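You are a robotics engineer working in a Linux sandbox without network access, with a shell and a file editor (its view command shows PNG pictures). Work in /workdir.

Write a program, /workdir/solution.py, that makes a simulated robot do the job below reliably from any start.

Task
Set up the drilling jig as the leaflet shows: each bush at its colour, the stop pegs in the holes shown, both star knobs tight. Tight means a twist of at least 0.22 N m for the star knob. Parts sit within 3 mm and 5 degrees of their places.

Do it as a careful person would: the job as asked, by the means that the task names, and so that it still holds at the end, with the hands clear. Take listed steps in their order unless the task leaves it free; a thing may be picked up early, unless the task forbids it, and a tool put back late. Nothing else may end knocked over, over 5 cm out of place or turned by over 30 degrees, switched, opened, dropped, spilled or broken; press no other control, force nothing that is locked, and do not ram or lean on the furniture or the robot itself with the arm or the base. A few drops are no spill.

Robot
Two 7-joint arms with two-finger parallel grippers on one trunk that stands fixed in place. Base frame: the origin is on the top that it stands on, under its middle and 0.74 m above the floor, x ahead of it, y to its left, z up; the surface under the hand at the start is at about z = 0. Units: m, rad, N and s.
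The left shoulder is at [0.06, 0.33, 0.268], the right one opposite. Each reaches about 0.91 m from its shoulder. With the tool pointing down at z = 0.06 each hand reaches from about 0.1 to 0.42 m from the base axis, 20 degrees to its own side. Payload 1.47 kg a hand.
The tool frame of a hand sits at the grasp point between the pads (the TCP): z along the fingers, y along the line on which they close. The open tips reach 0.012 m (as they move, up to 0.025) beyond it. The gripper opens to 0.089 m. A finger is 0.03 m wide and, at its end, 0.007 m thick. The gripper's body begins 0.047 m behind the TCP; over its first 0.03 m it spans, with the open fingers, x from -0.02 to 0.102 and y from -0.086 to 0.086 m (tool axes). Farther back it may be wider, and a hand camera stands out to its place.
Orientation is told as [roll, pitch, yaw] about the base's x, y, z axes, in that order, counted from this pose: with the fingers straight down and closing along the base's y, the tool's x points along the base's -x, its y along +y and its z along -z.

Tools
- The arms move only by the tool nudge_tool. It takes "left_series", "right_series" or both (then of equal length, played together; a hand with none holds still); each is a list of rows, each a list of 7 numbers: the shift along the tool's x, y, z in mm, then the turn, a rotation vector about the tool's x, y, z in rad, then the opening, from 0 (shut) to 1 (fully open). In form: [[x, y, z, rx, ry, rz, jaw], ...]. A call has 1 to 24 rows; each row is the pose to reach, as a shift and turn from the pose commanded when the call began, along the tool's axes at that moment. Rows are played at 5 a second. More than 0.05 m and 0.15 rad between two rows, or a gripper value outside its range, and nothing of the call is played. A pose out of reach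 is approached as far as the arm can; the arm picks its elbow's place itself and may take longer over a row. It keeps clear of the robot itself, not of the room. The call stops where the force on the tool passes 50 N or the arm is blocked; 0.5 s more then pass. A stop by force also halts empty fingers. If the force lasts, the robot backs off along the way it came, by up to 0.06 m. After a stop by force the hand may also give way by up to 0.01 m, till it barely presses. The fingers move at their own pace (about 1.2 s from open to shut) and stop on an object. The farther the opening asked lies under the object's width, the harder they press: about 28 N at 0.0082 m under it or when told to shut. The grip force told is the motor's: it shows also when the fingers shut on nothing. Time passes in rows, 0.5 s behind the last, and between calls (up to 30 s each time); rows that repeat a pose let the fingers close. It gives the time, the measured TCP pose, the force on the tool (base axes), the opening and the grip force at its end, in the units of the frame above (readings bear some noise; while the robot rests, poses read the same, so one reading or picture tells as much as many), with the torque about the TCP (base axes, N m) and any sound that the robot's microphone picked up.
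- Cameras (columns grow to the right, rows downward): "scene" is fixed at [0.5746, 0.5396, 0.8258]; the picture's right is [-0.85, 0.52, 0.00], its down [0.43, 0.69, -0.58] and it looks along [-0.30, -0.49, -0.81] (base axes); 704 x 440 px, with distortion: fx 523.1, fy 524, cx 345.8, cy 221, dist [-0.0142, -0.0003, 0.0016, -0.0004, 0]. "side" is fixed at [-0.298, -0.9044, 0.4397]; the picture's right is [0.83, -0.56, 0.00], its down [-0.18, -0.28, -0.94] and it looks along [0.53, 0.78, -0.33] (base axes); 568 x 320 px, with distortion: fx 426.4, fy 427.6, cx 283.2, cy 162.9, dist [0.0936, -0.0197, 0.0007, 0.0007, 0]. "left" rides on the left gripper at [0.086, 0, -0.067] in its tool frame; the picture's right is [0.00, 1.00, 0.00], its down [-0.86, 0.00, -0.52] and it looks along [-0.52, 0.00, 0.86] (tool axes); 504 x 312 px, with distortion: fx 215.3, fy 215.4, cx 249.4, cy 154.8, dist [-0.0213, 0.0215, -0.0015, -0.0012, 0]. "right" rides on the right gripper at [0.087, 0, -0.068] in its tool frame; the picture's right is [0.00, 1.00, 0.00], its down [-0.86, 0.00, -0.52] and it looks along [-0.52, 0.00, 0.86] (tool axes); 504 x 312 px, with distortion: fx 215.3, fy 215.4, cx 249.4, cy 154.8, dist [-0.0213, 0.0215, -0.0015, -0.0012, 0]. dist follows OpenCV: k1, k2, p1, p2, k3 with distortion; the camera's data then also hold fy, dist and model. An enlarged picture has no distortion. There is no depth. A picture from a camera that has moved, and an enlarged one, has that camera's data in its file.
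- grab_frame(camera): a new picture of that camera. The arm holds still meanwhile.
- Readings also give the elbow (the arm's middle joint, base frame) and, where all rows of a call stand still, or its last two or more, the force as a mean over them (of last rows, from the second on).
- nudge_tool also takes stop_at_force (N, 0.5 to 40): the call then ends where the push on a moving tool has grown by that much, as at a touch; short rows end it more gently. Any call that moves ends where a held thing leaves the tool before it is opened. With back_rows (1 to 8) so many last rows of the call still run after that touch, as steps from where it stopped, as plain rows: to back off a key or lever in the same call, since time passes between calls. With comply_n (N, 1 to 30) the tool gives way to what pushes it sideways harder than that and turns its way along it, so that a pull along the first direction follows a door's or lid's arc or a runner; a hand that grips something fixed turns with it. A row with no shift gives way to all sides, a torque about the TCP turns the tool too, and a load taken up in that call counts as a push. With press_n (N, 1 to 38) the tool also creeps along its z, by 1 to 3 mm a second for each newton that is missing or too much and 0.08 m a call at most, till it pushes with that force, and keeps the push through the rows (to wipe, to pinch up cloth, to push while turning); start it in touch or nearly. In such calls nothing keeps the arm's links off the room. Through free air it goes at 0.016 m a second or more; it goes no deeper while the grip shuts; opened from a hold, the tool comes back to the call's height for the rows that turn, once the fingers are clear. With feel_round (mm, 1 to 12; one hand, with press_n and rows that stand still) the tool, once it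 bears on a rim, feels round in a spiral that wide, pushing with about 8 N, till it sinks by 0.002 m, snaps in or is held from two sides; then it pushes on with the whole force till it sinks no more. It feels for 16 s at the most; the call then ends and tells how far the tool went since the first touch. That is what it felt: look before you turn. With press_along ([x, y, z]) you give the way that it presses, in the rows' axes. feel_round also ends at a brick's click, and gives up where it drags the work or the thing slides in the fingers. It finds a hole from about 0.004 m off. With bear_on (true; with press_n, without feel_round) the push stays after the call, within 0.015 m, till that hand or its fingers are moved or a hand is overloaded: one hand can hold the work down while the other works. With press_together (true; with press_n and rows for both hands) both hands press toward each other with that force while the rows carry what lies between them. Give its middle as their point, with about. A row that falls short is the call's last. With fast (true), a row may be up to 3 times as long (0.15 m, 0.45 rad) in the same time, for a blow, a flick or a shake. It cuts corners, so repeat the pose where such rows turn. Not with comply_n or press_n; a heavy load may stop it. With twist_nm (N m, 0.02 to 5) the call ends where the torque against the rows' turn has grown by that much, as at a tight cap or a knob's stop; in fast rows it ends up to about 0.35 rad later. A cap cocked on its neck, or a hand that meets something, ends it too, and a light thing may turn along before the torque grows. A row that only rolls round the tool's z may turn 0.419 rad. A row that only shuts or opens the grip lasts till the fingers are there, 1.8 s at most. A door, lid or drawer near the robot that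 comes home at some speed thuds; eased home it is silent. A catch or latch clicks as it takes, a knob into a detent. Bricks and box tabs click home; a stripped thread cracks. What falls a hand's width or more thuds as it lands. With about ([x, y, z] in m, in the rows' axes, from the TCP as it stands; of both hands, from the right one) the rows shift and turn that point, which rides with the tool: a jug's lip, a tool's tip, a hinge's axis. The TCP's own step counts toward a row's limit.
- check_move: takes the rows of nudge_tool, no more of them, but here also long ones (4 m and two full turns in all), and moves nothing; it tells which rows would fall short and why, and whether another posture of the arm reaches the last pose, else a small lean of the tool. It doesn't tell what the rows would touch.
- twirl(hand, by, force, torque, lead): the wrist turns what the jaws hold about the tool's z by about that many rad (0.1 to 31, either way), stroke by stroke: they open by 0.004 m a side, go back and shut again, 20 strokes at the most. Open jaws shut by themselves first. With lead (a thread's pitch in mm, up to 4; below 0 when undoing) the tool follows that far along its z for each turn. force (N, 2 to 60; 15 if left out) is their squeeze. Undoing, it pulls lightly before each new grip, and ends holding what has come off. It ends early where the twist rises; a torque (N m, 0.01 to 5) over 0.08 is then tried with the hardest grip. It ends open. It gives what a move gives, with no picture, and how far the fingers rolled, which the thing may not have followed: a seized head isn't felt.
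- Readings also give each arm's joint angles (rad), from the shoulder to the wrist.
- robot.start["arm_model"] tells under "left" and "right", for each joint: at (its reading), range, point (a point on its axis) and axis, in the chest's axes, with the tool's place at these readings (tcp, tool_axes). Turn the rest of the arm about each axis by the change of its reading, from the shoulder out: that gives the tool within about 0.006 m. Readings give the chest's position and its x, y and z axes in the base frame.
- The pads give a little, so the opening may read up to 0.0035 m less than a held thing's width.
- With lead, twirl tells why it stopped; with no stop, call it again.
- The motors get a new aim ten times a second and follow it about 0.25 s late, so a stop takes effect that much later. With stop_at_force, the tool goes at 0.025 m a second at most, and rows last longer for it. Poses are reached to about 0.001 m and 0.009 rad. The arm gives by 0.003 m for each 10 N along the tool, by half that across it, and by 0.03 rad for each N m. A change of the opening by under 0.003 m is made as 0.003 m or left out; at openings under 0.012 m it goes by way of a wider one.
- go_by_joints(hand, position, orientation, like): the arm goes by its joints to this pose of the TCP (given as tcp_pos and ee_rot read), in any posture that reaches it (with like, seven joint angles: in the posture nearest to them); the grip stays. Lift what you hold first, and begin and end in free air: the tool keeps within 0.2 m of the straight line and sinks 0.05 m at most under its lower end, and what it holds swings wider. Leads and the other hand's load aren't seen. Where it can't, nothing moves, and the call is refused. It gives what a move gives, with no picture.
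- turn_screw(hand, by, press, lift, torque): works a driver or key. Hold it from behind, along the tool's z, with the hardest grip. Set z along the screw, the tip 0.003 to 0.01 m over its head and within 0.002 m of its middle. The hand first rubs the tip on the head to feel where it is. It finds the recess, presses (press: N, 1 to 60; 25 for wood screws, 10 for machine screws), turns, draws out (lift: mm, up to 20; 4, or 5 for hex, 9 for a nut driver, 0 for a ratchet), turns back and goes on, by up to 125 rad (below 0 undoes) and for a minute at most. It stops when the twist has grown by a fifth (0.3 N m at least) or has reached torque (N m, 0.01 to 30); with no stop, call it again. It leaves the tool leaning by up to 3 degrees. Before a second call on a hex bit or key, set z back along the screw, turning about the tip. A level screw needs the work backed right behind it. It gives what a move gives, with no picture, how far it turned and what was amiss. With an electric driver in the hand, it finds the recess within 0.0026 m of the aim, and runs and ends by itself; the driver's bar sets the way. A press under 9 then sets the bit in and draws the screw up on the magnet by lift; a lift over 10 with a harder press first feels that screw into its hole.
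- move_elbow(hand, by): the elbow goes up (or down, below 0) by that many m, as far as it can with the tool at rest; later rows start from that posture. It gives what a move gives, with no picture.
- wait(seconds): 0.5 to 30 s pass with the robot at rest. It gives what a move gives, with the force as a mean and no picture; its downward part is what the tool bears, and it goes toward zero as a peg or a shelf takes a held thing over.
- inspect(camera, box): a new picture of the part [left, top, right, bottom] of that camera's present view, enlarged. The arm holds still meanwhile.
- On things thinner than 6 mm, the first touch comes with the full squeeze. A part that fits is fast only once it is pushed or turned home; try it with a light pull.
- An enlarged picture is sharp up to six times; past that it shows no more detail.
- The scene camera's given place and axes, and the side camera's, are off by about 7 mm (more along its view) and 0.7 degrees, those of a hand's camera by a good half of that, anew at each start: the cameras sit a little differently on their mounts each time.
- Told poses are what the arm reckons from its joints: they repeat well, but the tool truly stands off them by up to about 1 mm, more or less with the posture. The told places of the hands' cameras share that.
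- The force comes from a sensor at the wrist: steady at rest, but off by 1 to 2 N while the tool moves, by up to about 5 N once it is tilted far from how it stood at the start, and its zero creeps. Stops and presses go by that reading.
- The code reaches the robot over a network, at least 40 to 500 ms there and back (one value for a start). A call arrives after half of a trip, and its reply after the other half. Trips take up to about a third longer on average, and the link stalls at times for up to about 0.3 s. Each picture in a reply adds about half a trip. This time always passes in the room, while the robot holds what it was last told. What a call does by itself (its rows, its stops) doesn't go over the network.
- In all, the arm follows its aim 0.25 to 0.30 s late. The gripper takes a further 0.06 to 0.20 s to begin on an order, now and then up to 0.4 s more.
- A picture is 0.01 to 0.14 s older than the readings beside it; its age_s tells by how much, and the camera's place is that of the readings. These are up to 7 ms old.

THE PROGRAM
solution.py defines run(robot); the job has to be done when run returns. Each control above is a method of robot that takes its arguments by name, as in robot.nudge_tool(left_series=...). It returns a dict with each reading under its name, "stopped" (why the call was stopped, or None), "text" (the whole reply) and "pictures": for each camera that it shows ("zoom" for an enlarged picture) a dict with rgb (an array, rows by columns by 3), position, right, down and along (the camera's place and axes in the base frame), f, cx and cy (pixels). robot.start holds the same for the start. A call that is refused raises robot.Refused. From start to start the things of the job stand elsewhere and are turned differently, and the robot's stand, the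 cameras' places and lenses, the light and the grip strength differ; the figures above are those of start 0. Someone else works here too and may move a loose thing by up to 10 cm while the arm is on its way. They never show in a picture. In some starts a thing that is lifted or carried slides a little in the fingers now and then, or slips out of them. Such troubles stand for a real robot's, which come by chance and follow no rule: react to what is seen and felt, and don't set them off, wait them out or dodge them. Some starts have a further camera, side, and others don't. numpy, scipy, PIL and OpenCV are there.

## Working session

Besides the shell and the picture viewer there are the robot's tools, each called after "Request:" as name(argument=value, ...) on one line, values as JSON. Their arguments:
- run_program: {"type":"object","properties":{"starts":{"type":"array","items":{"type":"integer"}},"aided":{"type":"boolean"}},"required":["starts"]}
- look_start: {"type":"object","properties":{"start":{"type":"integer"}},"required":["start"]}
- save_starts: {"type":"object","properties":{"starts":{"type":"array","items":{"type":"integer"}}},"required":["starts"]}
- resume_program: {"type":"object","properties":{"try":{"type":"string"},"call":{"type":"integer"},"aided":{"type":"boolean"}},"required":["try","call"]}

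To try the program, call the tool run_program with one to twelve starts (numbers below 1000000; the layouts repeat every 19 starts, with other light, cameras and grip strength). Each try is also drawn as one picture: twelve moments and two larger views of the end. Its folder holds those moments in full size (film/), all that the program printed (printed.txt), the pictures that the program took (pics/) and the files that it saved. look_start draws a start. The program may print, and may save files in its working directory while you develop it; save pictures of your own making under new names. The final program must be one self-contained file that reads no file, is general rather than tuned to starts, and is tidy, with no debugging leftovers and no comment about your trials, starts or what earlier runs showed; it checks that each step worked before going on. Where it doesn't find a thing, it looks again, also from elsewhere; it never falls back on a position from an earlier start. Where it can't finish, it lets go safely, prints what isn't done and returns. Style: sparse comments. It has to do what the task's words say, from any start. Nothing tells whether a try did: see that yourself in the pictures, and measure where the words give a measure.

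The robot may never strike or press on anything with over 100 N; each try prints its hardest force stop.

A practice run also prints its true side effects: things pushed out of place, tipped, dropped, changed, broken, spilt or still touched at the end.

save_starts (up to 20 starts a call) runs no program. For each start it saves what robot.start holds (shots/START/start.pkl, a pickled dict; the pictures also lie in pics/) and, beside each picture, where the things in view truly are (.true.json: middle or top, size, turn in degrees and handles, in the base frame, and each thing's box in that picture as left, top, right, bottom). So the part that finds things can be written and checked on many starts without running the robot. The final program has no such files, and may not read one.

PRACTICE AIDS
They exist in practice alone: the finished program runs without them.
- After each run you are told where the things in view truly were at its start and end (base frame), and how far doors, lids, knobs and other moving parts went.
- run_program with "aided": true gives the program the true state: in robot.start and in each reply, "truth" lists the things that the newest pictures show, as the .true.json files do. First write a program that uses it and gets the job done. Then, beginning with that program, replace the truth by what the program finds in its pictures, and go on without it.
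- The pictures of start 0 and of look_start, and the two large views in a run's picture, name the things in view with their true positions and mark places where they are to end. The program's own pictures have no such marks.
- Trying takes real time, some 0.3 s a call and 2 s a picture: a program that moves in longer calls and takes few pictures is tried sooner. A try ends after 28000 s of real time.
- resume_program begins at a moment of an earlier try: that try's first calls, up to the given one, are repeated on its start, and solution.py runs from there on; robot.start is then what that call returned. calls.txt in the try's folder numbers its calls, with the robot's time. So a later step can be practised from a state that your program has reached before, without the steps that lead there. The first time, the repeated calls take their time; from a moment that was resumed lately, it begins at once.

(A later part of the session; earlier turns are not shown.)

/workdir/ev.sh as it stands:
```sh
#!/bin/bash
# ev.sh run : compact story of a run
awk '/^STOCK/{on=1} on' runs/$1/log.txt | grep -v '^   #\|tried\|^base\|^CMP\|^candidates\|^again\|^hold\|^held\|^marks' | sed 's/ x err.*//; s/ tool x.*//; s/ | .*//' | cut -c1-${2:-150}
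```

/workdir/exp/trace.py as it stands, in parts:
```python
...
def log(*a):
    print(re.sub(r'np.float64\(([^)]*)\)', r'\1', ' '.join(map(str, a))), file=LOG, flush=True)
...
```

```bash
cd /workdir && python3 - <<'E'
import glob,re,collections
import numpy as np
S=collections.defaultdict(list); P=collections.defaultdict(list); H=collections.defaultdict(list); F=collections.defaultdict(list); A=collections.defaultdict(list)
for f in sorted(glob.glob('runs/031_*/log.txt')+glob.glob('runs/028_*/log.txt')):
    for l in open(f):
        w=l.split()
        if l.startswith('>> seen'): S[w[2]].append(float(w[3]))
        if l.startswith('>> pressed'): P[w[2]].append(float(w[3]))
        if l.startswith('held'): H[w[1]].append(float(w[2]))
        if l.startswith('FOUND'): F[w[1]].append(float(w[2]))
        if l.startswith('again'): A[w[1]].append(float(w[2]))
for name,D in (('seen',S),('pressed',P),('held',H),('found',F),('again',A)):
    print(name)
    for k,v in D.items(): v=np.sort(v); print('  ',k,len(v),v[:5],np.median(v),v[-3:])
E
./ev.sh 031_start277 130 | tail -48
```

```text
seen
   fence 18 [0.12 0.13 0.81 0.84 0.84] 0.9 [0.95 0.96 0.97]
   riser 40 [0.64 0.67 0.72 0.74 0.74] 0.84 [0.91 0.93 0.94]
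   bar 16 [0.82 0.83 0.84 0.85 0.85] 0.865 [0.89 0.89 0.89]
   washer 36 [0.19 0.26 0.31 0.33 0.36] 0.73 [0.89 0.89 0.93]
   knob 32 [0.71 0.73 0.73 0.75 0.75] 0.805 [0.88 0.89 0.89]
   red 32 [0.72 0.75 0.77 0.77 0.78] 0.825 [0.88 0.88 0.9 ]
   yellow 32 [0.76 0.8  0.81 0.81 0.81] 0.845 [0.89 0.9  0.92]
   green 32 [0.55 0.67 0.7  0.7  0.71] 0.775 [0.83 0.89 0.89]
   blue 32 [0.57 0.64 0.66 0.68 0.68] 0.745 [0.87 0.87 0.88]
   peg 64 [0.66 0.74 0.77 0.78 0.78] 0.83 [0.88 0.89 0.89]
pressed
   red 16 [-0.8 -0.4 -0.4 -0.4 -0.4] -0.1 [0.  0.1 0.3]
   yellow 16 [-0.5 -0.5 -0.4 -0.3 -0.2] -0.05 [0.1 0.1 1.2]
   green 16 [-0.7 -0.7 -0.6 -0.4 -0.4] -0.15000000000000002 [0.1 0.2 1. ]
   blue 16 [-1.  -0.7 -0.4 -0.4 -0.3] -0.2 [0.1 0.2 1.1]
   peg 32 [-0.7 -0.7 -0.6 -0.6 -0.5] -0.3 [0.2 0.6 1.1]
   washer 1 [0.1] 0.1 [0.1]
held
   fence 25 [0.78 0.81 0.81 0.82 0.82] 0.86 [0.93 0.94 0.94]
   riser 37 [0.53 0.62 0.62 0.63 0.63] 0.68 [0.74 0.85 0.88]
   bar 18 [0.72 0.74 0.75 0.75 0.76] 0.79 [0.82 0.82 0.84]
   washer 32 [0.8  0.8  0.83 0.83 0.86] 0.89 [0.94 0.95 0.97]
   knob 45 [0.71 0.72 0.73 0.73 0.76] 0.83 [0.88 0.88 0.98]
   red 17 [0.74 0.74 0.76 0.76 0.77] 0.8 [0.84 0.84 0.88]
   yellow 16 [0.65 0.66 0.67 0.72 0.74] 0.76 [0.79 0.82 0.83]
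   green 19 [0.59 0.61 0.62 0.63 0.63] 0.65 [0.69 0.79 0.87]
   blue 18 [0.58 0.62 0.62 0.64 0.65] 0.67 [0.72 0.74 0.75]
   peg 35 [0.75 0.76 0.77 0.78 0.78] 0.84 [0.89 0.9  0.93]
found
   holder 16 [0.7  0.73 0.74 0.74 0.82] 0.84 [0.95 0.95 0.95]
   bar 17 [0.84 0.84 0.85 0.86 0.86] 0.9 [0.93 0.93 0.94]
   washer 33 [0.82 0.83 0.83 0.84 0.84] 0.88 [0.93 0.94 0.94]
   fence 18 [0.64 0.71 0.74 0.79 0.85] 0.895 [0.94 0.96 0.98]
   riser 34 [0.78 0.78 0.79 0.79 0.79] 0.85 [0.92 0.92 0.98]
   knob 33 [0.76 0.77 0.77 0.77 0.79] 0.87 [0.92 0.94 0.95]
   red 16 [0.73 0.8  0.81 0.81 0.83] 0.855 [0.91 0.92 0.93]
   yellow 16 [0.78 0.79 0.82 0.84 0.84] 0.865 [0.91 0.91 0.93]
   green 16 [0.73 0.76 0.76 0.79 0.83] 0.855 [0.89 0.89 0.91]
   blue 18 [0.58 0.59 0.68 0.75 0.77] 0.835 [0.89 0.89 0.9 ]
   peg 37 [0.68 0.68 0.71 0.72 0.72] 0.77 [0.86 0.87 0.88]
again
   fence 18 [0.73 0.73 0.75 0.77 0.85] 0.925 [0.98 1.03 1.05]
   riser 35 [0.71 0.75 0.75 0.76 0.77] 0.84 [0.9  0.91 0.92]
   bar 17 [0.82 0.86 0.86 0.86 0.86] 0.9 [0.92 0.92 0.93]
   washer 33 [0.46 0.47 0.79 0.8  0.8 ] 0.87 [0.9  0.91 0.91]
   knob 44 [0.67 0.7  0.71 0.71 0.71] 0.795 [0.91 0.91 0.92]
   red 17 [0.74 0.76 0.77 0.77 0.79] 0.84 [0.9  0.92 0.92]
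   yellow 16 [0.76 0.76 0.78 0.79 0.79] 0.845 [0.89 0.89 0.91]
   green 17 [0.64 0.71 0.72 0.75 0.76] 0.82 [0.87 0.9  0.9 ]
   blue 19 [0.68 0.77 0.78 0.79 0.8 ] 0.83 [0.86 0.87 0.89]
   peg 36 [0.67 0.67 0.69 0.7  0.71] 0.81 [0.87 0.88 0.89]
>> probe green [-0.298 -0.237  9.064] depth 4.4
>> in green [-0.198 -0.137  7.464] 7.5
>> seen green 0.78 0.96 [ 0.167 -0.149  7.366] 0.7 0.0
>> pressed green -0.2 [-0.057 -0.237 -0.159]
>> seen green 0.82 0.96 [-0.103 -0.001  0.41 ] 0.4 0.0
STEP blue (0, -54, 0.5) 0
plans blue 16 0.39 r g0.00 lean0.00 gap36 r0.340 tw-0.1
worth 37.0 37.4 0.67 0.67
>> probe blue [-0.025  0.005 11.582] depth 1.9
>> in blue [ 0.075 -0.895  7.482] 7.5
>> seen blue 0.74 0.96 [ 0.065 -0.119  6.443] 0.4 0.0
>> pressed blue -0.2 [-0.622 -0.537 -0.159]
>> seen blue 0.87 0.96 [ 0.212 -0.318 -1.883] 1.1 0.0
STEP peg (-42, 80, 4) 0
plans peg 12 0.34 r g0.00 lean0.00 gap36 r0.552 tw-0.1
TROUBLE the right arm was stopped on its way: stopped (right hand): the held thing left the tool; the commanded pose is now the me
STEP peg (-42, 80, 4) 1
FOUND peg 0.72 [492.745 -21.948  10.902] tilt 90 yaw 105
plans peg 0 
TROUBLE no grip on the stop peg can be reached
STEP peg (-42, 80, 4) 2
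plans peg 0 
TROUBLE no grip on the stop peg can be reached
STEP peg (-42, 80, 4) 3
plans peg 0 
>> dragged [-28.284  28.284   0.   ] [-26.953  27.179  -0.475]
TROUBLE the stop peg had to be drawn into the open
STEP peg (-42, 80, 4) 4
FOUND peg 0.71 [464.996   6.352  10.909] tilt 90 yaw 104
plans peg 84 3.96 r g0.11 lean1.34 gap30 r0.516 tw1.1
worth 52.4 52.6 0.9 0.9
meeting 0.65 [-0.086  0.231 -1.998] [-0.318  0.119 -0.095]
worth -3.6 37.2 0.25 0.85
worth 37.8 37.8 0.85 0.85
>> probe peg [0.607 0.35  7.415] depth 6.6
>> in peg [0.607 0.35  7.515] 7.4
>> seen peg 0.82 0.94 [-0.286  0.268  0.558] 1.0 0.0
>> pressed peg -0.2 [-0.065 -0.021 -0.159]
>> seen peg 0.86 0.95 [-0.256 -0.217  1.04 ] 0.9 -0.0
STEP peg (-42, -40, 4) 0
plans peg 10 0.13 r g0.00 lean0.00 gap36 r0.506 tw-0.0
worth 35.8 35.8 0.83 0.83
>> probe peg [ 0.467 -0.106  6.682] depth 7.3
>> in peg [ 0.667 -0.006  6.382] 6.7
>> seen peg 0.74 0.95 [-0.184 -0.139  0.388] 0.7 -0.0
>> pressed peg -0.3 [ 0.037 -0.421 -0.259]
>> seen peg 0.85 0.95 [-0.085  0.077  0.584] 0.4 0.0
real time 2427.5455236434937 cpu 184.768187717
```

```bash
cd /workdir && cp solution.py tmp/solution_031.py && cat exp/bar.py exp/drop.py
```

```text
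FATE = {}; RNG = []
_bring = Fitter.bring
def bring(self, arm, base, seat):
    room, thing, rng = self.room, arm.held, RNG[0]
    if thing.kind == 'bar' and not FATE.get('bar'):
        FATE['bar'] = True
        seen = _bring(self, arm, base, seat)
        if seen is not None:
            T = shifted(arm.aim, [rng.uniform(-0.04, 0.0), rng.uniform(-0.03, 0.03), rng.uniform(-0.02, 0.01)])
            T = pose(T[:3, 3], turn(Z * rng.uniform(-0.3, 0.3)) @ T[:3, :3])
            arm.follow([T]); arm.set_gap(0.06); arm.follow([shifted(arm.aim, Z * 0.04)]); arm.set_gap(0.0)
            log('DROPPED bar'); raise Trouble('dropped for practice')
    return _bring(self, arm, base, seat)
Fitter.bring = bring
def work(self):
    steps = self.look_round()
    RNG.append(np.random.default_rng(int(self.room.arms[0].lens['rgb'].sum())))
    for step in steps[1:3]:
        self.do(*step)
    riser = self.room.all_of('riser')[int(RNG[0].integers(2))]
    grip = GRIPS['riser'][0]
    for arm in self.room.by_nearness(riser.middle):
        way = next(self.hands.planner.picks(arm, riser, grip), None)
        if way and self.room.travel(arm, backed(way[1] @ grip.T, 0.06)):
            arm.set_gap(0.06); arm.follow([way[1] @ grip.T], step=0.01, stop_at_force=5); arm.set_gap(0.03)
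            arm.follow([pose(arm.aim[:3, 3], turn(Z * RNG[0].choice([-0.7, -0.35, 0.15, 0.5])) @ arm.aim[:3, :3])], swing=0.05)
            arm.set_gap(0.06); arm.follow([backed(arm.aim, 0.07)]); log('TURNED riser', riser.middle); break
    self.do(*steps[3]); log('RESULT ok bar')
    self.left_to_do = []
Job.work = work
_bring = Fitter.bring; DROPPED = set(); RNG = []
FATE = {}
_lift = Hands.lift
def lift(self, arm):
    thing = arm.held
    if FATE.get('now') == 'low':
        FATE['now'] = None; h = RNG[0].uniform(0.008, 0.06)
        arm.follow([shifted(arm.aim, Z * h)], step=0.01)
        poses = [shifted(arm.aim, Z * d) for d in (0.01, 0.02, 0.03, 0.04)]
        rows = arm.rows(poses); k = arm.side + '_series'
        for r in rows[k]: r[6] = min(1.0, (arm.width + 0.008) / FULL_GAP)
        arm.aimed_at(poses[-1], arm.call('nudge_tool', **rows)); arm.set_gap(arm.width - 0.011)
        log('DROPPED low', thing.kind, round(h * 1e3))
        raise Trouble('dropped for practice')
    _lift(self, arm)
Hands.lift = lift
def bring(self, arm, base, seat):
    room, thing = self.room, arm.held
    rng = RNG[0]
    if FATE.get('now') == 'high':
        FATE['now'] = None
        if True:
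            way = ((base.T @ seat)[:3, 3] - arm.T[:3, 3]) * [1, 1, 0]
            for _ in range(5):
                T = shifted(arm.aim, way * rng.uniform(0, 1) - unit(way) * 0.05); T[2, 3] = rng.uniform(0.14, 0.18)
                if room.travel(arm, T) and room.line_is_clear(T, shifted(T, unit(way) * 0.1), room.hand_points(arm), room.solids()):
                    poses = [shifted(arm.aim, unit(way) * d) for d in (0.03, 0.07, 0.1)]
                    rows = arm.rows(poses); k = arm.side + '_series'
                    for r in rows[k]: r[6] = min(1.0, (arm.width + 0.02) / FULL_GAP)
                    arm.aimed_at(poses[-1], arm.call('nudge_tool', **rows)); arm.opening = 0.0; arm.set_gap(0.0)
                    log('DROPPED', thing.kind, 'from', T[:3, 3] * 1e3, unit(way))
                    raise Trouble('dropped for practice')
    return _bring(self, arm, base, seat)
Fitter.bring = bring
def screw_down(self, arm, goal):
    arm.held.tight = True; arm.width = 0.04
    self.let_go(arm, pose(goal[:3, 3] + Z * 0.008, turn(Z * yaw_of(arm.T @ arm.grasp))))
Fitter.screw_down = screw_down
_settle = Fitter.settle
Fitter.settle = lambda self, arm, thing, base, goal: True if thing.kind == 'knob' and thing.tight else _settle(self, arm, thing, base, goal)
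_do = Job.do; ATTEMPTS = 12
def do(self, kind, base_kind, place):
    if not RNG: RNG.append(np.random.default_rng(int(self.room.arms[0].lens['rgb'].sum())))
    p = {'washer': 0.75, 'bar': 1.0, 'fence': 0.5, 'riser': 0.3, 'knob': 0.45, 'peg': 0.35}.get(kind, 0.25)
    FATE['now'] = None if RNG[0].random() > p else 'low' if RNG[0].random() < 0.5 else 'high'
    try:
        _do(self, kind, base_kind, place); log('RESULT ok', kind)
    except Trouble as t:
        log('RESULT FAILED', kind, t)
        if kind in ('riser', 'bar'): raise
        self.clear_hands()
        if 'not found' in str(t): COUNTS[kind] -= 1
        elif self.at_hand in self.room.things: self.at_hand.fitted = True
Job.do = do
_note = Eyes.note
def note(self, thing):
    _note(self, thing)
    tr = [(np.round(np.array(t['centre']) * 1e3).tolist(), t['tilt']) for t in SHOTS[-1]['truth'] or [] if TNAMES.get(t['name'], (0,))[0] == thing.kind]
    log('      truth', tr)
Eyes.note = note
```

```bash
cd /workdir && ./mk exp/trace.py exp/bar.py
```

```text
2436 solution.py
```

Request:
run_program(starts=[228,234,238,243,283,286,290,294], aided=true)

```text
start 228: the program ran to its end; ended at 676 s after 371 calls; force stops 0; side effects: none; picture: runs/032_start228/film.png
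truly, at the start (base frame, m): pinned fence middle [0.355, -0.446, 0.019], turned 177.0 degrees; red drill bush middle [0.357, -0.27, 0.022], turned -88.0 degrees; yellow drill bush middle [0.416, -0.09, 0.013], turned -71.0 degrees; green drill bush middle [0.359, -0.31, 0.022], turned -88.0 degrees; blue drill bush middle [0.255, -0.223, 0.013], turned -108.0 degrees; guide bar middle [0.394, 0.267, 0.027], turned -100.0 degrees; riser block middle [0.079, 0.208, 0.015], turned -76.0 degrees; wide washer middle [0.187, 0.376, 0.023], turned -106.0 degrees; brass stop peg middle [0.203, -0.428, 0.016], turned 141.0 degrees; riser block middle [0.127, -0.021, 0.015], turned 115.0 degrees; wide washer middle [0.173, 0.329, 0.023], turned -106.0 degrees; brass stop peg middle [0.278, -0.365, 0.016], turned 126.0 degrees; star knob middle [0.103, -0.228, 0.013], turned -45.0 degrees; star knob middle [0.223, -0.308, 0.013], turned 132.0 degrees; leaflet middle [0.564, -0.032, 0.133], turned -93.0 degrees; bush holder middle [0.382, -0.289, 0.011], turned -88.0 degrees
truly, at the end (base frame, m): pinned fence middle [0.355, -0.446, 0.019], turned 177.0 degrees; red drill bush middle [0.357, -0.27, 0.022], turned -88.0 degrees; yellow drill bush middle [0.416, -0.09, 0.013], turned -71.0 degrees; green drill bush middle [0.359, -0.31, 0.022], turned -88.0 degrees; blue drill bush middle [0.255, -0.223, 0.013], turned -108.0 degrees; guide bar middle [0.315, 0.0, 0.055], turned -90.0 degrees; riser block middle [0.315, -0.1, 0.033], turned -90.0 degrees; wide washer middle [0.187, 0.376, 0.023], turned -106.0 degrees; brass stop peg middle [0.203, -0.428, 0.016], turned 141.0 degrees; riser block middle [0.315, 0.1, 0.033], turned 91.0 degrees; wide washer middle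 [0.173, 0.329, 0.023], turned -106.0 degrees; brass stop peg middle [0.278, -0.365, 0.016], turned 126.0 degrees; star knob middle [0.103, -0.228, 0.013], turned -45.0 degrees; star knob middle [0.223, -0.308, 0.013], turned 132.0 degrees
Trying again: dropped for practice.
The jig is set up.

start 234: the program ran to its end; ended at 591 s after 327 calls; force stops 0; side effects: none; picture: runs/032_start234/film.png
truly, at the start (base frame, m): pinned fence middle [0.155, -0.16, 0.019], turned -55.0 degrees; red drill bush middle [0.357, -0.119, 0.013], turned -171.0 degrees; yellow drill bush middle [0.218, 0.016, 0.013], turned 79.0 degrees; green drill bush middle [0.332, -0.035, 0.013], turned 127.0 degrees; blue drill bush middle [0.425, -0.004, 0.013], turned -55.0 degrees; guide bar middle [0.404, 0.463, 0.027], turned -94.0 degrees; riser block middle [0.485, 0.412, 0.015], turned 79.0 degrees; wide washer middle [0.19, 0.49, 0.023], turned -118.0 degrees; brass stop peg middle [0.349, -0.203, 0.016], turned 139.0 degrees; riser block middle [0.189, 0.219, 0.015], turned -85.0 degrees; wide washer middle [0.168, 0.447, 0.023], turned -118.0 degrees; brass stop peg middle [0.35, -0.266, 0.016], turned -69.0 degrees; star knob middle [0.14, -0.023, 0.013], turned -167.0 degrees; star knob middle [0.278, -0.175, 0.013], turned 176.0 degrees; bush holder middle [0.422, -0.155, 0.011], turned -90.0 degrees; bar rest middle [0.404, 0.463, 0.01], turned -94.0 degrees
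truly, at the end (base frame, m): pinned fence middle [0.155, -0.16, 0.019], turned -55.0 degrees; red drill bush middle [0.357, -0.119, 0.013], turned -171.0 degrees; yellow drill bush middle [0.218, 0.016, 0.013], turned 79.0 degrees; green drill bush middle [0.332, -0.035, 0.013], turned 127.0 degrees; blue drill bush middle [0.425, -0.004, 0.013], turned -55.0 degrees; guide bar middle [0.365, 0.15, 0.055], turned -90.0 degrees; riser block middle [0.366, 0.05, 0.033], turned 90.0 degrees; wide washer middle [0.19, 0.49, 0.023], turned -118.0 degrees; brass stop peg middle [0.349, -0.203, 0.016], turned 139.0 degrees; riser block middle [0.366, 0.25, 0.033], turned 1.0 degrees; wide washer middle [0.168, 0.447, 0.023], turned -118.0 degrees; brass stop peg middle [0.35, -0.266, 0.016], turned -69.0 degrees; star knob middle [0.14, -0.023, 0.013], turned -167.0 degrees; star knob middle [0.278, -0.175, 0.013], turned 176.0 degrees
Trying again: dropped for practice.
The jig is set up.

start 238: the program ran to its end; ended at 988 s after 607 calls; force stops 0; side effects: none; picture: runs/032_start238/film.png
truly, at the start (base frame, m): pinned fence middle [0.162, -0.193, 0.019], turned 14.0 degrees; red drill bush middle [0.398, -0.135, 0.022], turned -90.0 degrees; yellow drill bush middle [0.398, -0.055, 0.022], turned -90.0 degrees; green drill bush middle [0.59, -0.204, 0.013], turned -125.0 degrees; blue drill bush middle [0.499, -0.102, 0.013], turned 101.0 degrees; guide bar middle [0.38, 0.45, 0.027], turned -92.0 degrees; riser block middle [0.237, 0.227, 0.015], turned 88.0 degrees; wide washer middle [0.179, 0.474, 0.023], turned -92.0 degrees; brass stop peg middle [0.528, -0.29, 0.016], turned -148.0 degrees; riser block middle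 [0.131, 0.191, 0.015], turned -148.0 degrees; wide washer middle [0.178, 0.426, 0.023], turned -92.0 degrees; brass stop peg middle [0.357, -0.334, 0.016], turned 145.0 degrees; star knob middle [0.173, 0.005, 0.013], turned 107.0 degrees; star knob middle [0.247, -0.042, 0.013], turned -76.0 degrees; leaflet middle [0.591, 0.219, 0.133], turned -93.0 degrees; bush holder middle [0.422, -0.155, 0.011], turned -90.0 degrees
truly, at the end (base frame, m): 
Trying again: the fingers met something on their way to the riser block.
Trying again: dropped for practice.
Trying again: no grip on the guide bar can be reached.
Trying again: no grip on the guide bar can be reached.
Trying again: the guide bar had to be drawn into the open.
Trying again: the guide bar could not be lifted.
Trying again: the guide bar could not be lifted.
Trying again: there is no place to set the guide bar down.
Trying again: there is no place to set the guide bar down.
Trying again: there is no place to set the guide bar down.
Trying again: there is no place to set the guide bar down.
Trying again: there is no place to set the guide bar down.
Trying again: there is no place to set the guide bar down.
Trying again: there is no place to set the guide bar down.
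Trying again: there is no place to set the guide bar down.
Trying again: there is no place to set the guide bar down.
Trying again: there is no place to set the guide bar down.
Stopped: the guide bar could not be put in its place.
Not done: everything

start 243: the program ran to its end; ended at 663 s after 391 calls; force stops 0; side effects: none; picture: runs/032_start243/film.png
truly, at the start (base frame, m): pinned fence middle [0.192, -0.277, 0.019], turned 133.0 degrees; red drill bush middle [0.347, -0.309, 0.013], turned -178.0 degrees; yellow drill bush middle [0.464, -0.175, 0.013], turned 141.0 degrees; green drill bush middle [0.398, -0.398, 0.022], turned -90.0 degrees; blue drill bush middle [0.49, -0.1, 0.013], turned -145.0 degrees; guide bar middle [0.374, 0.199, 0.027], turned -82.0 degrees; riser block middle [0.454, 0.06, 0.015], turned -55.0 degrees; wide washer middle [0.294, 0.302, 0.023], turned -92.0 degrees; brass stop peg middle [0.266, -0.437, 0.016], turned -155.0 degrees; riser block middle [0.119, 0.221, 0.015], turned -124.0 degrees; wide washer middle [0.293, 0.254, 0.023], turned -92.0 degrees; brass stop peg middle [0.234, -0.49, 0.016], turned 143.0 degrees; star knob middle [0.217, -0.107, 0.013], turned 98.0 degrees; star knob middle [0.292, -0.313, 0.013], turned 135.0 degrees; bush holder middle [0.422, -0.378, 0.011], turned -90.0 degrees; bar rest middle [0.374, 0.199, 0.01], turned -82.0 degrees
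truly, at the end (base frame, m): pinned fence middle [0.192, -0.277, 0.019], turned 133.0 degrees; red drill bush middle [0.347, -0.309, 0.013], turned -178.0 degrees; yellow drill bush middle [0.464, -0.175, 0.013], turned 141.0 degrees; green drill bush middle [0.398, -0.398, 0.022], turned -90.0 degrees; blue drill bush middle [0.49, -0.1, 0.013], turned -145.0 degrees; guide bar middle [0.365, -0.05, 0.055], turned -90.0 degrees; riser block middle [0.365, 0.05, 0.033], turned -90.0 degrees; wide washer middle [0.294, 0.302, 0.023], turned -92.0 degrees; brass stop peg middle [0.266, -0.437, 0.016], turned -155.0 degrees; riser block middle [0.365, -0.151, 0.033], turned 180.0 degrees; wide washer middle [0.293, 0.254, 0.023], turned -92.0 degrees; brass stop peg middle [0.234, -0.49, 0.016], turned 143.0 degrees; star knob middle [0.217, -0.107, 0.013], turned 98.0 degrees; star knob middle [0.292, -0.313, 0.013], turned 135.0 degrees
Trying again: dropped for practice.
Trying again: the riser block could not be lifted.
Trying again: the riser block could not be lifted.
The jig is set up.

start 283: the program ran to its end; ended at 840 s after 480 calls; force stops 0; side effects: none; picture: runs/032_start283/film.png
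truly, at the start (base frame, m): pinned fence middle [0.484, -0.054, 0.009], turned 96.0 degrees; red drill bush middle [0.352, -0.15, 0.013], turned -176.0 degrees; yellow drill bush middle [0.241, 0.019, 0.013], turned 31.0 degrees; green drill bush middle [0.398, -0.175, 0.022], turned -90.0 degrees; blue drill bush middle [0.317, -0.01, 0.013], turned -159.0 degrees; guide bar middle [0.417, 0.406, 0.027], turned -64.0 degrees; riser block middle [0.462, 0.172, 0.015], turned 176.0 degrees; wide washer middle [0.194, 0.532, 0.023], turned -59.0 degrees; brass stop peg middle [0.246, -0.244, 0.016], turned -39.0 degrees; riser block middle [0.146, 0.16, 0.015], turned 131.0 degrees; wide washer middle [0.219, 0.491, 0.023], turned -59.0 degrees; brass stop peg middle [0.335, -0.249, 0.016], turned 129.0 degrees; star knob middle [0.145, 0.067, 0.013], turned 106.0 degrees; star knob middle [0.174, -0.161, 0.013], turned -15.0 degrees; bush holder middle [0.422, -0.155, 0.011], turned -90.0 degrees; bar rest middle [0.417, 0.406, 0.01], turned -64.0 degrees
truly, at the end (base frame, m): pinned fence middle [0.484, -0.054, 0.009], turned 96.0 degrees; red drill bush middle [0.352, -0.15, 0.013], turned -176.0 degrees; yellow drill bush middle [0.241, 0.019, 0.013], turned 31.0 degrees; green drill bush middle [0.398, -0.175, 0.022], turned -90.0 degrees; blue drill bush middle [0.317, -0.01, 0.013], turned -159.0 degrees; guide bar middle [0.365, 0.15, 0.055], turned -90.0 degrees; riser block middle [0.365, 0.25, 0.033], turned -90.0 degrees; wide washer middle [0.194, 0.532, 0.023], turned -59.0 degrees; brass stop peg middle [0.246, -0.244, 0.016], turned -39.0 degrees; riser block middle [0.365, 0.05, 0.033], turned -90.0 degrees; wide washer middle [0.219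, 0.491, 0.023], turned -59.0 degrees; brass stop peg middle [0.335, -0.249, 0.016], turned 129.0 degrees; star knob middle [0.145, 0.067, 0.013], turned 106.0 degrees; star knob middle [0.174, -0.161, 0.013], turned -15.0 degrees
Trying again: dropped for practice.
Trying again: no grip on the guide bar can be reached.
Trying again: no grip on the guide bar can be reached.
Trying again: the guide bar had to be drawn into the open.
Trying again: no grip on the guide bar can be reached.
Trying again: no grip on the guide bar can be reached.
Trying again: the guide bar had to be drawn into the open.
The jig is set up.

start 286: the program ran to its end; ended at 670 s after 389 calls; force stops 0; side effects: none; picture: runs/032_start286/film.png
truly, at the start (base frame, m): pinned fence middle [0.361, -0.116, 0.009], turned 104.0 degrees; red drill bush middle [0.216, -0.32, 0.013], turned -106.0 degrees; yellow drill bush middle [0.209, -0.175, 0.013], turned 61.0 degrees; green drill bush middle [0.393, -0.382, 0.01], turned 76.0 degrees; blue drill bush middle [0.24, -0.226, 0.013], turned -179.0 degrees; guide bar middle [0.298, 0.298, 0.027], turned -91.0 degrees; riser block middle [0.16, 0.258, 0.015], turned 119.0 degrees; wide washer middle [0.215, 0.392, 0.023], turned -84.0 degrees; brass stop peg middle [0.2, -0.492, 0.016], turned -174.0 degrees; riser block middle [0.112, 0.012, 0.015], turned 78.0 degrees; wide washer middle [0.22, 0.344, 0.023], turned -84.0 degrees; brass stop peg middle [0.227, -0.448, 0.016], turned -68.0 degrees; star knob middle [0.104, -0.116, 0.013], turned 169.0 degrees; star knob middle [0.117, -0.404, 0.013], turned 89.0 degrees; bush holder middle [0.322, -0.305, 0.011], turned -90.0 degrees; leaflet middle [0.519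, -0.024, 0.133], turned -88.0 degrees
truly, at the end (base frame, m): pinned fence middle [0.361, -0.116, 0.009], turned 104.0 degrees; red drill bush middle [0.216, -0.32, 0.013], turned -106.0 degrees; yellow drill bush middle [0.209, -0.175, 0.013], turned 61.0 degrees; green drill bush middle [0.393, -0.382, 0.01], turned 76.0 degrees; blue drill bush middle [0.24, -0.226, 0.013], turned -179.0 degrees; guide bar middle [0.265, 0.0, 0.055], turned -90.0 degrees; riser block middle [0.265, -0.1, 0.033], turned 90.0 degrees; wide washer middle [0.215, 0.392, 0.023], turned -84.0 degrees; brass stop peg middle [0.2, -0.492, 0.016], turned -174.0 degrees; riser block middle [0.265, 0.1, 0.033], turned -1.0 degrees; wide washer middle [0.22, 0.344, 0.023], turned -84.0 degrees; brass stop peg middle [0.227, -0.448, 0.016], turned -68.0 degrees; star knob middle [0.104, -0.116, 0.013], turned 169.0 degrees; star knob middle [0.117, -0.404, 0.013], turned 89.0 degrees
Trying again: the fingers missed the riser block.
Trying again: dropped for practice.
Trying again: no grip on the guide bar can be reached.
Trying again: no grip on the guide bar can be reached.
Trying again: the guide bar had to be drawn into the open.
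The jig is set up.

start 290: the program ran to its end; ended at 841 s after 484 calls; force stops 0; side effects: none; picture: runs/032_start290/film.png
truly, at the start (base frame, m): pinned fence middle [0.531, -0.34, 0.023], turned 138.0 degrees; red drill bush middle [0.418, -0.341, 0.022], turned -93.0 degrees; yellow drill bush middle [0.471, -0.116, 0.013], turned -155.0 degrees; green drill bush middle [0.271, -0.306, 0.013], turned 146.0 degrees; blue drill bush middle [0.421, -0.301, 0.022], turned -93.0 degrees; guide bar middle [0.423, 0.217, 0.027], turned -117.0 degrees; riser block middle [0.227, -0.233, 0.015], turned -157.0 degrees; wide washer middle [0.293, 0.227, 0.023], turned -96.0 degrees; brass stop peg middle [0.309, -0.375, 0.016], turned 15.0 degrees; riser block middle [0.15, 0.147, 0.015], turned 117.0 degrees; wide washer middle [0.288, 0.179, 0.023], turned -96.0 degrees; brass stop peg middle [0.4, -0.566, 0.016], turned 14.0 degrees; star knob middle [0.169, -0.108, 0.013], turned -50.0 degrees; star knob middle [0.273, -0.437, 0.013], turned 53.0 degrees; leaflet middle [0.629, -0.045, 0.133], turned -90.0 degrees; bush holder middle [0.441, -0.363, 0.011], turned -93.0 degrees
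truly, at the end (base frame, m): pinned fence middle [0.531, -0.34, 0.023], turned 138.0 degrees; red drill bush middle [0.418, -0.341, 0.022], turned -93.0 degrees; yellow drill bush middle [0.471, -0.116, 0.013], turned -155.0 degrees; green drill bush middle [0.271, -0.306, 0.013], turned 146.0 degrees; blue drill bush middle [0.421, -0.301, 0.022], turned -93.0 degrees; guide bar middle [0.365, -0.05, 0.055], turned -90.0 degrees; riser block middle [0.365, -0.15, 0.033], turned -179.0 degrees; wide washer middle [0.293, 0.227, 0.023], turned -96.0 degrees; brass stop peg middle [0.309, -0.375, 0.016], turned 15.0 degrees; riser block middle [0.365, 0.05, 0.033], turned -90.0 degrees; wide washer middle [0.288, 0.179, 0.023], turned -96.0 degrees; brass stop peg middle [0.4, -0.566, 0.016], turned 14.0 degrees; star knob middle [0.169, -0.108, 0.013], turned -50.0 degrees; star knob middle [0.273, -0.437, 0.013], turned 53.0 degrees
Trying again: dropped for practice.
Trying again: no grip on the guide bar can be reached.
Trying again: no grip on the guide bar can be reached.
Trying again: the guide bar had to be drawn into the open.
Trying again: no grip on the guide bar can be reached.
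Trying again: no grip on the guide bar can be reached.
Trying again: the guide bar had to be drawn into the open.
Trying again: no grip on the guide bar can be reached.
Trying again: no grip on the guide bar can be reached.
Trying again: the guide bar had to be drawn into the open.
Trying again: no grip on the guide bar can be reached.
Trying again: no grip on the guide bar can be reached.
Trying again: the guide bar had to be drawn into the open.
The jig is set up.

start 294: the program ran to its end; ended at 534 s after 331 calls; force stops 0; side effects: none; picture: runs/032_start294/film.png
truly, at the start (base frame, m): pinned fence middle [0.35, -0.205, 0.028], turned -90.0 degrees; red drill bush middle [0.298, -0.185, 0.022], turned -90.0 degrees; yellow drill bush middle [0.35, -0.011, 0.013], turned 166.0 degrees; green drill bush middle [0.493, -0.222, 0.013], turned -99.0 degrees; blue drill bush middle [0.476, -0.15, 0.013], turned -48.0 degrees; guide bar middle [0.29, 0.363, 0.027], turned -80.0 degrees; riser block middle [0.109, 0.074, 0.015], turned 4.0 degrees; wide washer middle [0.155, 0.368, 0.023], turned -73.0 degrees; brass stop peg middle [0.159, -0.29, 0.016], turned -94.0 degrees; riser block middle [0.135, 0.247, 0.015], turned -36.0 degrees; wide washer middle [0.169, 0.322, 0.023], turned -73.0 degrees; brass stop peg middle [0.24, -0.198, 0.016], turned 117.0 degrees; star knob middle [0.219, -0.121, 0.013], turned 94.0 degrees; star knob middle [0.158, -0.244, 0.013], turned 180.0 degrees; leaflet middle [0.486, 0.13, 0.133], turned -89.0 degrees; bush holder middle [0.322, -0.205, 0.011], turned -90.0 degrees
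truly, at the end (base frame, m): pinned fence middle [0.35, -0.205, 0.028], turned -90.0 degrees; red drill bush middle [0.298, -0.185, 0.022], turned -90.0 degrees; yellow drill bush middle [0.35, -0.011, 0.013], turned 166.0 degrees; green drill bush middle [0.493, -0.222, 0.013], turned -99.0 degrees; blue drill bush middle [0.476, -0.15, 0.013], turned -48.0 degrees; guide bar middle [0.265, 0.1, 0.055], turned -90.0 degrees; riser block middle [0.265, 0.0, 0.033], turned 90.0 degrees; wide washer middle [0.155, 0.368, 0.023], turned -73.0 degrees; brass stop peg middle [0.159, -0.29, 0.016], turned -94.0 degrees; riser block middle [0.265, 0.2, 0.033], turned 0.0 degrees; wide washer middle [0.169, 0.322, 0.023], turned -73.0 degrees; brass stop peg middle [0.24, -0.198, 0.016], turned 117.0 degrees; star knob middle [0.219, -0.121, 0.013], turned 94.0 degrees; star knob middle [0.158, -0.244, 0.013], turned 180.0 degrees
Trying again: dropped for practice.
The jig is set up.
```

```bash
cd /workdir && ./mk exp/trace.py && ./ev.sh 032_start238 170 | sed -n 12,100p; grep -a -n "no place" runs/032_start238/log.txt | head -3
```

```text
2404 solution.py
STEP riser (10, -100, 18.0) 0
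plans riser 21 0.69 r g0.23 lean0.00 gap50 r0.520 tw-2.4
   !! refused go_by_joints go_by_joints was refused: it found no way there; nothing moved
worth 33.6 35.4 0.69 0.7
>> probe riser [0.217 0.266 0.115] depth 54.9
>> in riser [0.117 0.366 0.115] 0.1
>> seen riser 0.93 0.63 [ 0.046  0.077 -0.169] 0.3 0.3
TURNED riser [0.365 0.25  0.033]
STEP bar (10, 0, 48) 0
>> seen riser 0.82 0.66 [ 0.304 -0.506 -0.044] 2.6 30.0
STEP riser (10, 100, 18.0) 0
>> seen riser 0.8 0.66 [ 0.285 -0.514  0.01 ] 2.5 30.0
plans riser 12 0.01 l g0.00 lean0.00 gap50 r0.316 tw0.8
worth 35.4 35.3 0.67 0.67
>> probe riser [0.041 0.128 0.097] depth 54.9
>> in riser [0.041 0.128 0.197] 0.1
>> seen riser 0.79 0.63 [0.109 0.077 0.145] 0.6 -0.4
>> seen riser 0.7 0.61 [-0.09  -0.065 -0.212] 0.6 -0.3
plans bar 8 0.11 l g0.00 lean0.00 gap52 r0.343 tw-2.0
worth 98.1 98.1 0.8 0.8
DROPPED bar
TROUBLE dropped for practice
STEP bar (10, 0, 48) 1
FOUND bar 0.87 [330.94  168.241  37.015] tilt 90 yaw -3
plans bar 0 
TROUBLE no grip on the guide bar can be reached
STEP bar (10, 0, 48) 2
plans bar 0 
TROUBLE no grip on the guide bar can be reached
STEP bar (10, 0, 48) 3
plans bar 0 
>> dragged [-34.971   1.418  -0.   ] [-35.526   1.758  -1.474]
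TROUBLE the guide bar had to be drawn into the open
STEP bar (10, 0, 48) 4
FOUND bar 0.97 [311.083 171.214  25.   ] tilt 180 yaw 0
plans bar 76 3.84 l g0.22 lean3.14 gap52 r0.285 tw-1.1
worth 135.6 136.0 0.92 0.92
>> set down [-0.073 -0.039  0.195]
STEP bar (10, 0, 48) 5
plans bar 76 3.83 l g0.22 lean3.14 gap52 r0.311 tw-0.9
TROUBLE the guide bar could not be lifted
STEP bar (10, 0, 48) 6
FOUND bar 0.96 [309.925 171.554  25.   ] tilt 180 yaw 1
plans bar 89 4.07 l g0.12 lean3.14 gap52 r0.311 tw2.2
worth 135.6 137.2 0.93 0.93
>> set down [-0.091 -0.189 -0.129]
STEP bar (10, 0, 48) 7
plans bar 89 3.83 l g0.22 lean3.14 gap52 r0.283 tw-1.1
worth 140.5 140.6 0.92 0.92
>> set down [-0.156  0.709 -0.178]
STEP bar (10, 0, 48) 8
plans bar 89 3.83 l g0.22 lean3.14 gap52 r0.283 tw-1.1
TROUBLE the guide bar could not be lifted
STEP bar (10, 0, 48) 9
FOUND bar 0.97 [307.423 170.667  25.   ] tilt 180 yaw -176
plans bar 94 3.83 l g0.22 lean3.14 gap52 r0.280 tw-1.0
worth 136.1 137.4 0.92 0.93
>> set down [0.202 0.511 0.137]
STEP bar (10, 0, 48) 10
plans bar 94 3.96 l g0.22 lean3.14 gap52 r0.280 tw2.1
worth 129.2 129.2 0.93 0.93
meeting 0.78 [0.26  0.801 0.024] [ 0.03   0.012 -1.848]
   !! refused go_by_joints go_by_joints was refused: it found no way there; nothing moved
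   !! refused go_by_joints go_by_joints was refused: it found no way there; nothing moved
   !! refused go_by_joints go_by_joints was refused: it found no way there; nothing moved
   !! refused go_by_joints go_by_joints was refused: it found no way there; nothing moved
   !! refused go_by_joints go_by_joints was refused: it found no way there; nothing moved
   !! refused go_by_joints go_by_joints was refused: it found no way there; nothing moved
   !! refused go_by_joints go_by_joints was refused: it found no way there; nothing moved
   !! refused go_by_joints go_by_joints was refused: it found no way there; nothing moved
   !! refused go_by_joints go_by_joints was refused: it found no way there; nothing moved
TROUBLE there is no place to set the guide bar down
STEP bar (10, 0, 48) 11
   !! refused go_by_joints go_by_joints was refused: it found no way there; nothing moved
   !! refused go_by_joints go_by_joints was refused: it found no way there; nothing moved
   !! refused go_by_joints go_by_joints was refused: it found no way there; nothing moved
   !! refused go_by_joints go_by_joints was refused: it found no way there; nothing moved
   !! refused go_by_joints go_by_joints was refused: it found no way there; nothing moved
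   !! refused go_by_joints go_by_joints was refused: it found no way there; nothing moved
   !! refused go_by_joints go_by_joints was refused: it found no way there; nothing moved
   !! refused go_by_joints go_by_joints was refused: it found no way there; nothing moved
   !! refused go_by_joints go_by_joints was refused: it found no way there; nothing moved
TROUBLE there is no place to set the guide bar down
STEP bar (10, 0, 48) 12
   !! refused go_by_joints go_by_joints was refused: it found no way there; nothing moved
   !! refused go_by_joints go_by_joints was refused: it found no way there; nothing moved
   !! refused go_by_joints go_by_joints was refused: it found no way there; nothing moved
   !! refused go_by_joints go_by_joints was refused: it found no way there; nothing moved
   !! refused go_by_joints go_by_joints was refused: it found no way there; nothing moved
744:TROUBLE there is no place to set the guide bar down
759:TROUBLE there is no place to set the guide bar down
774:TROUBLE there is no place to set the guide bar down
```

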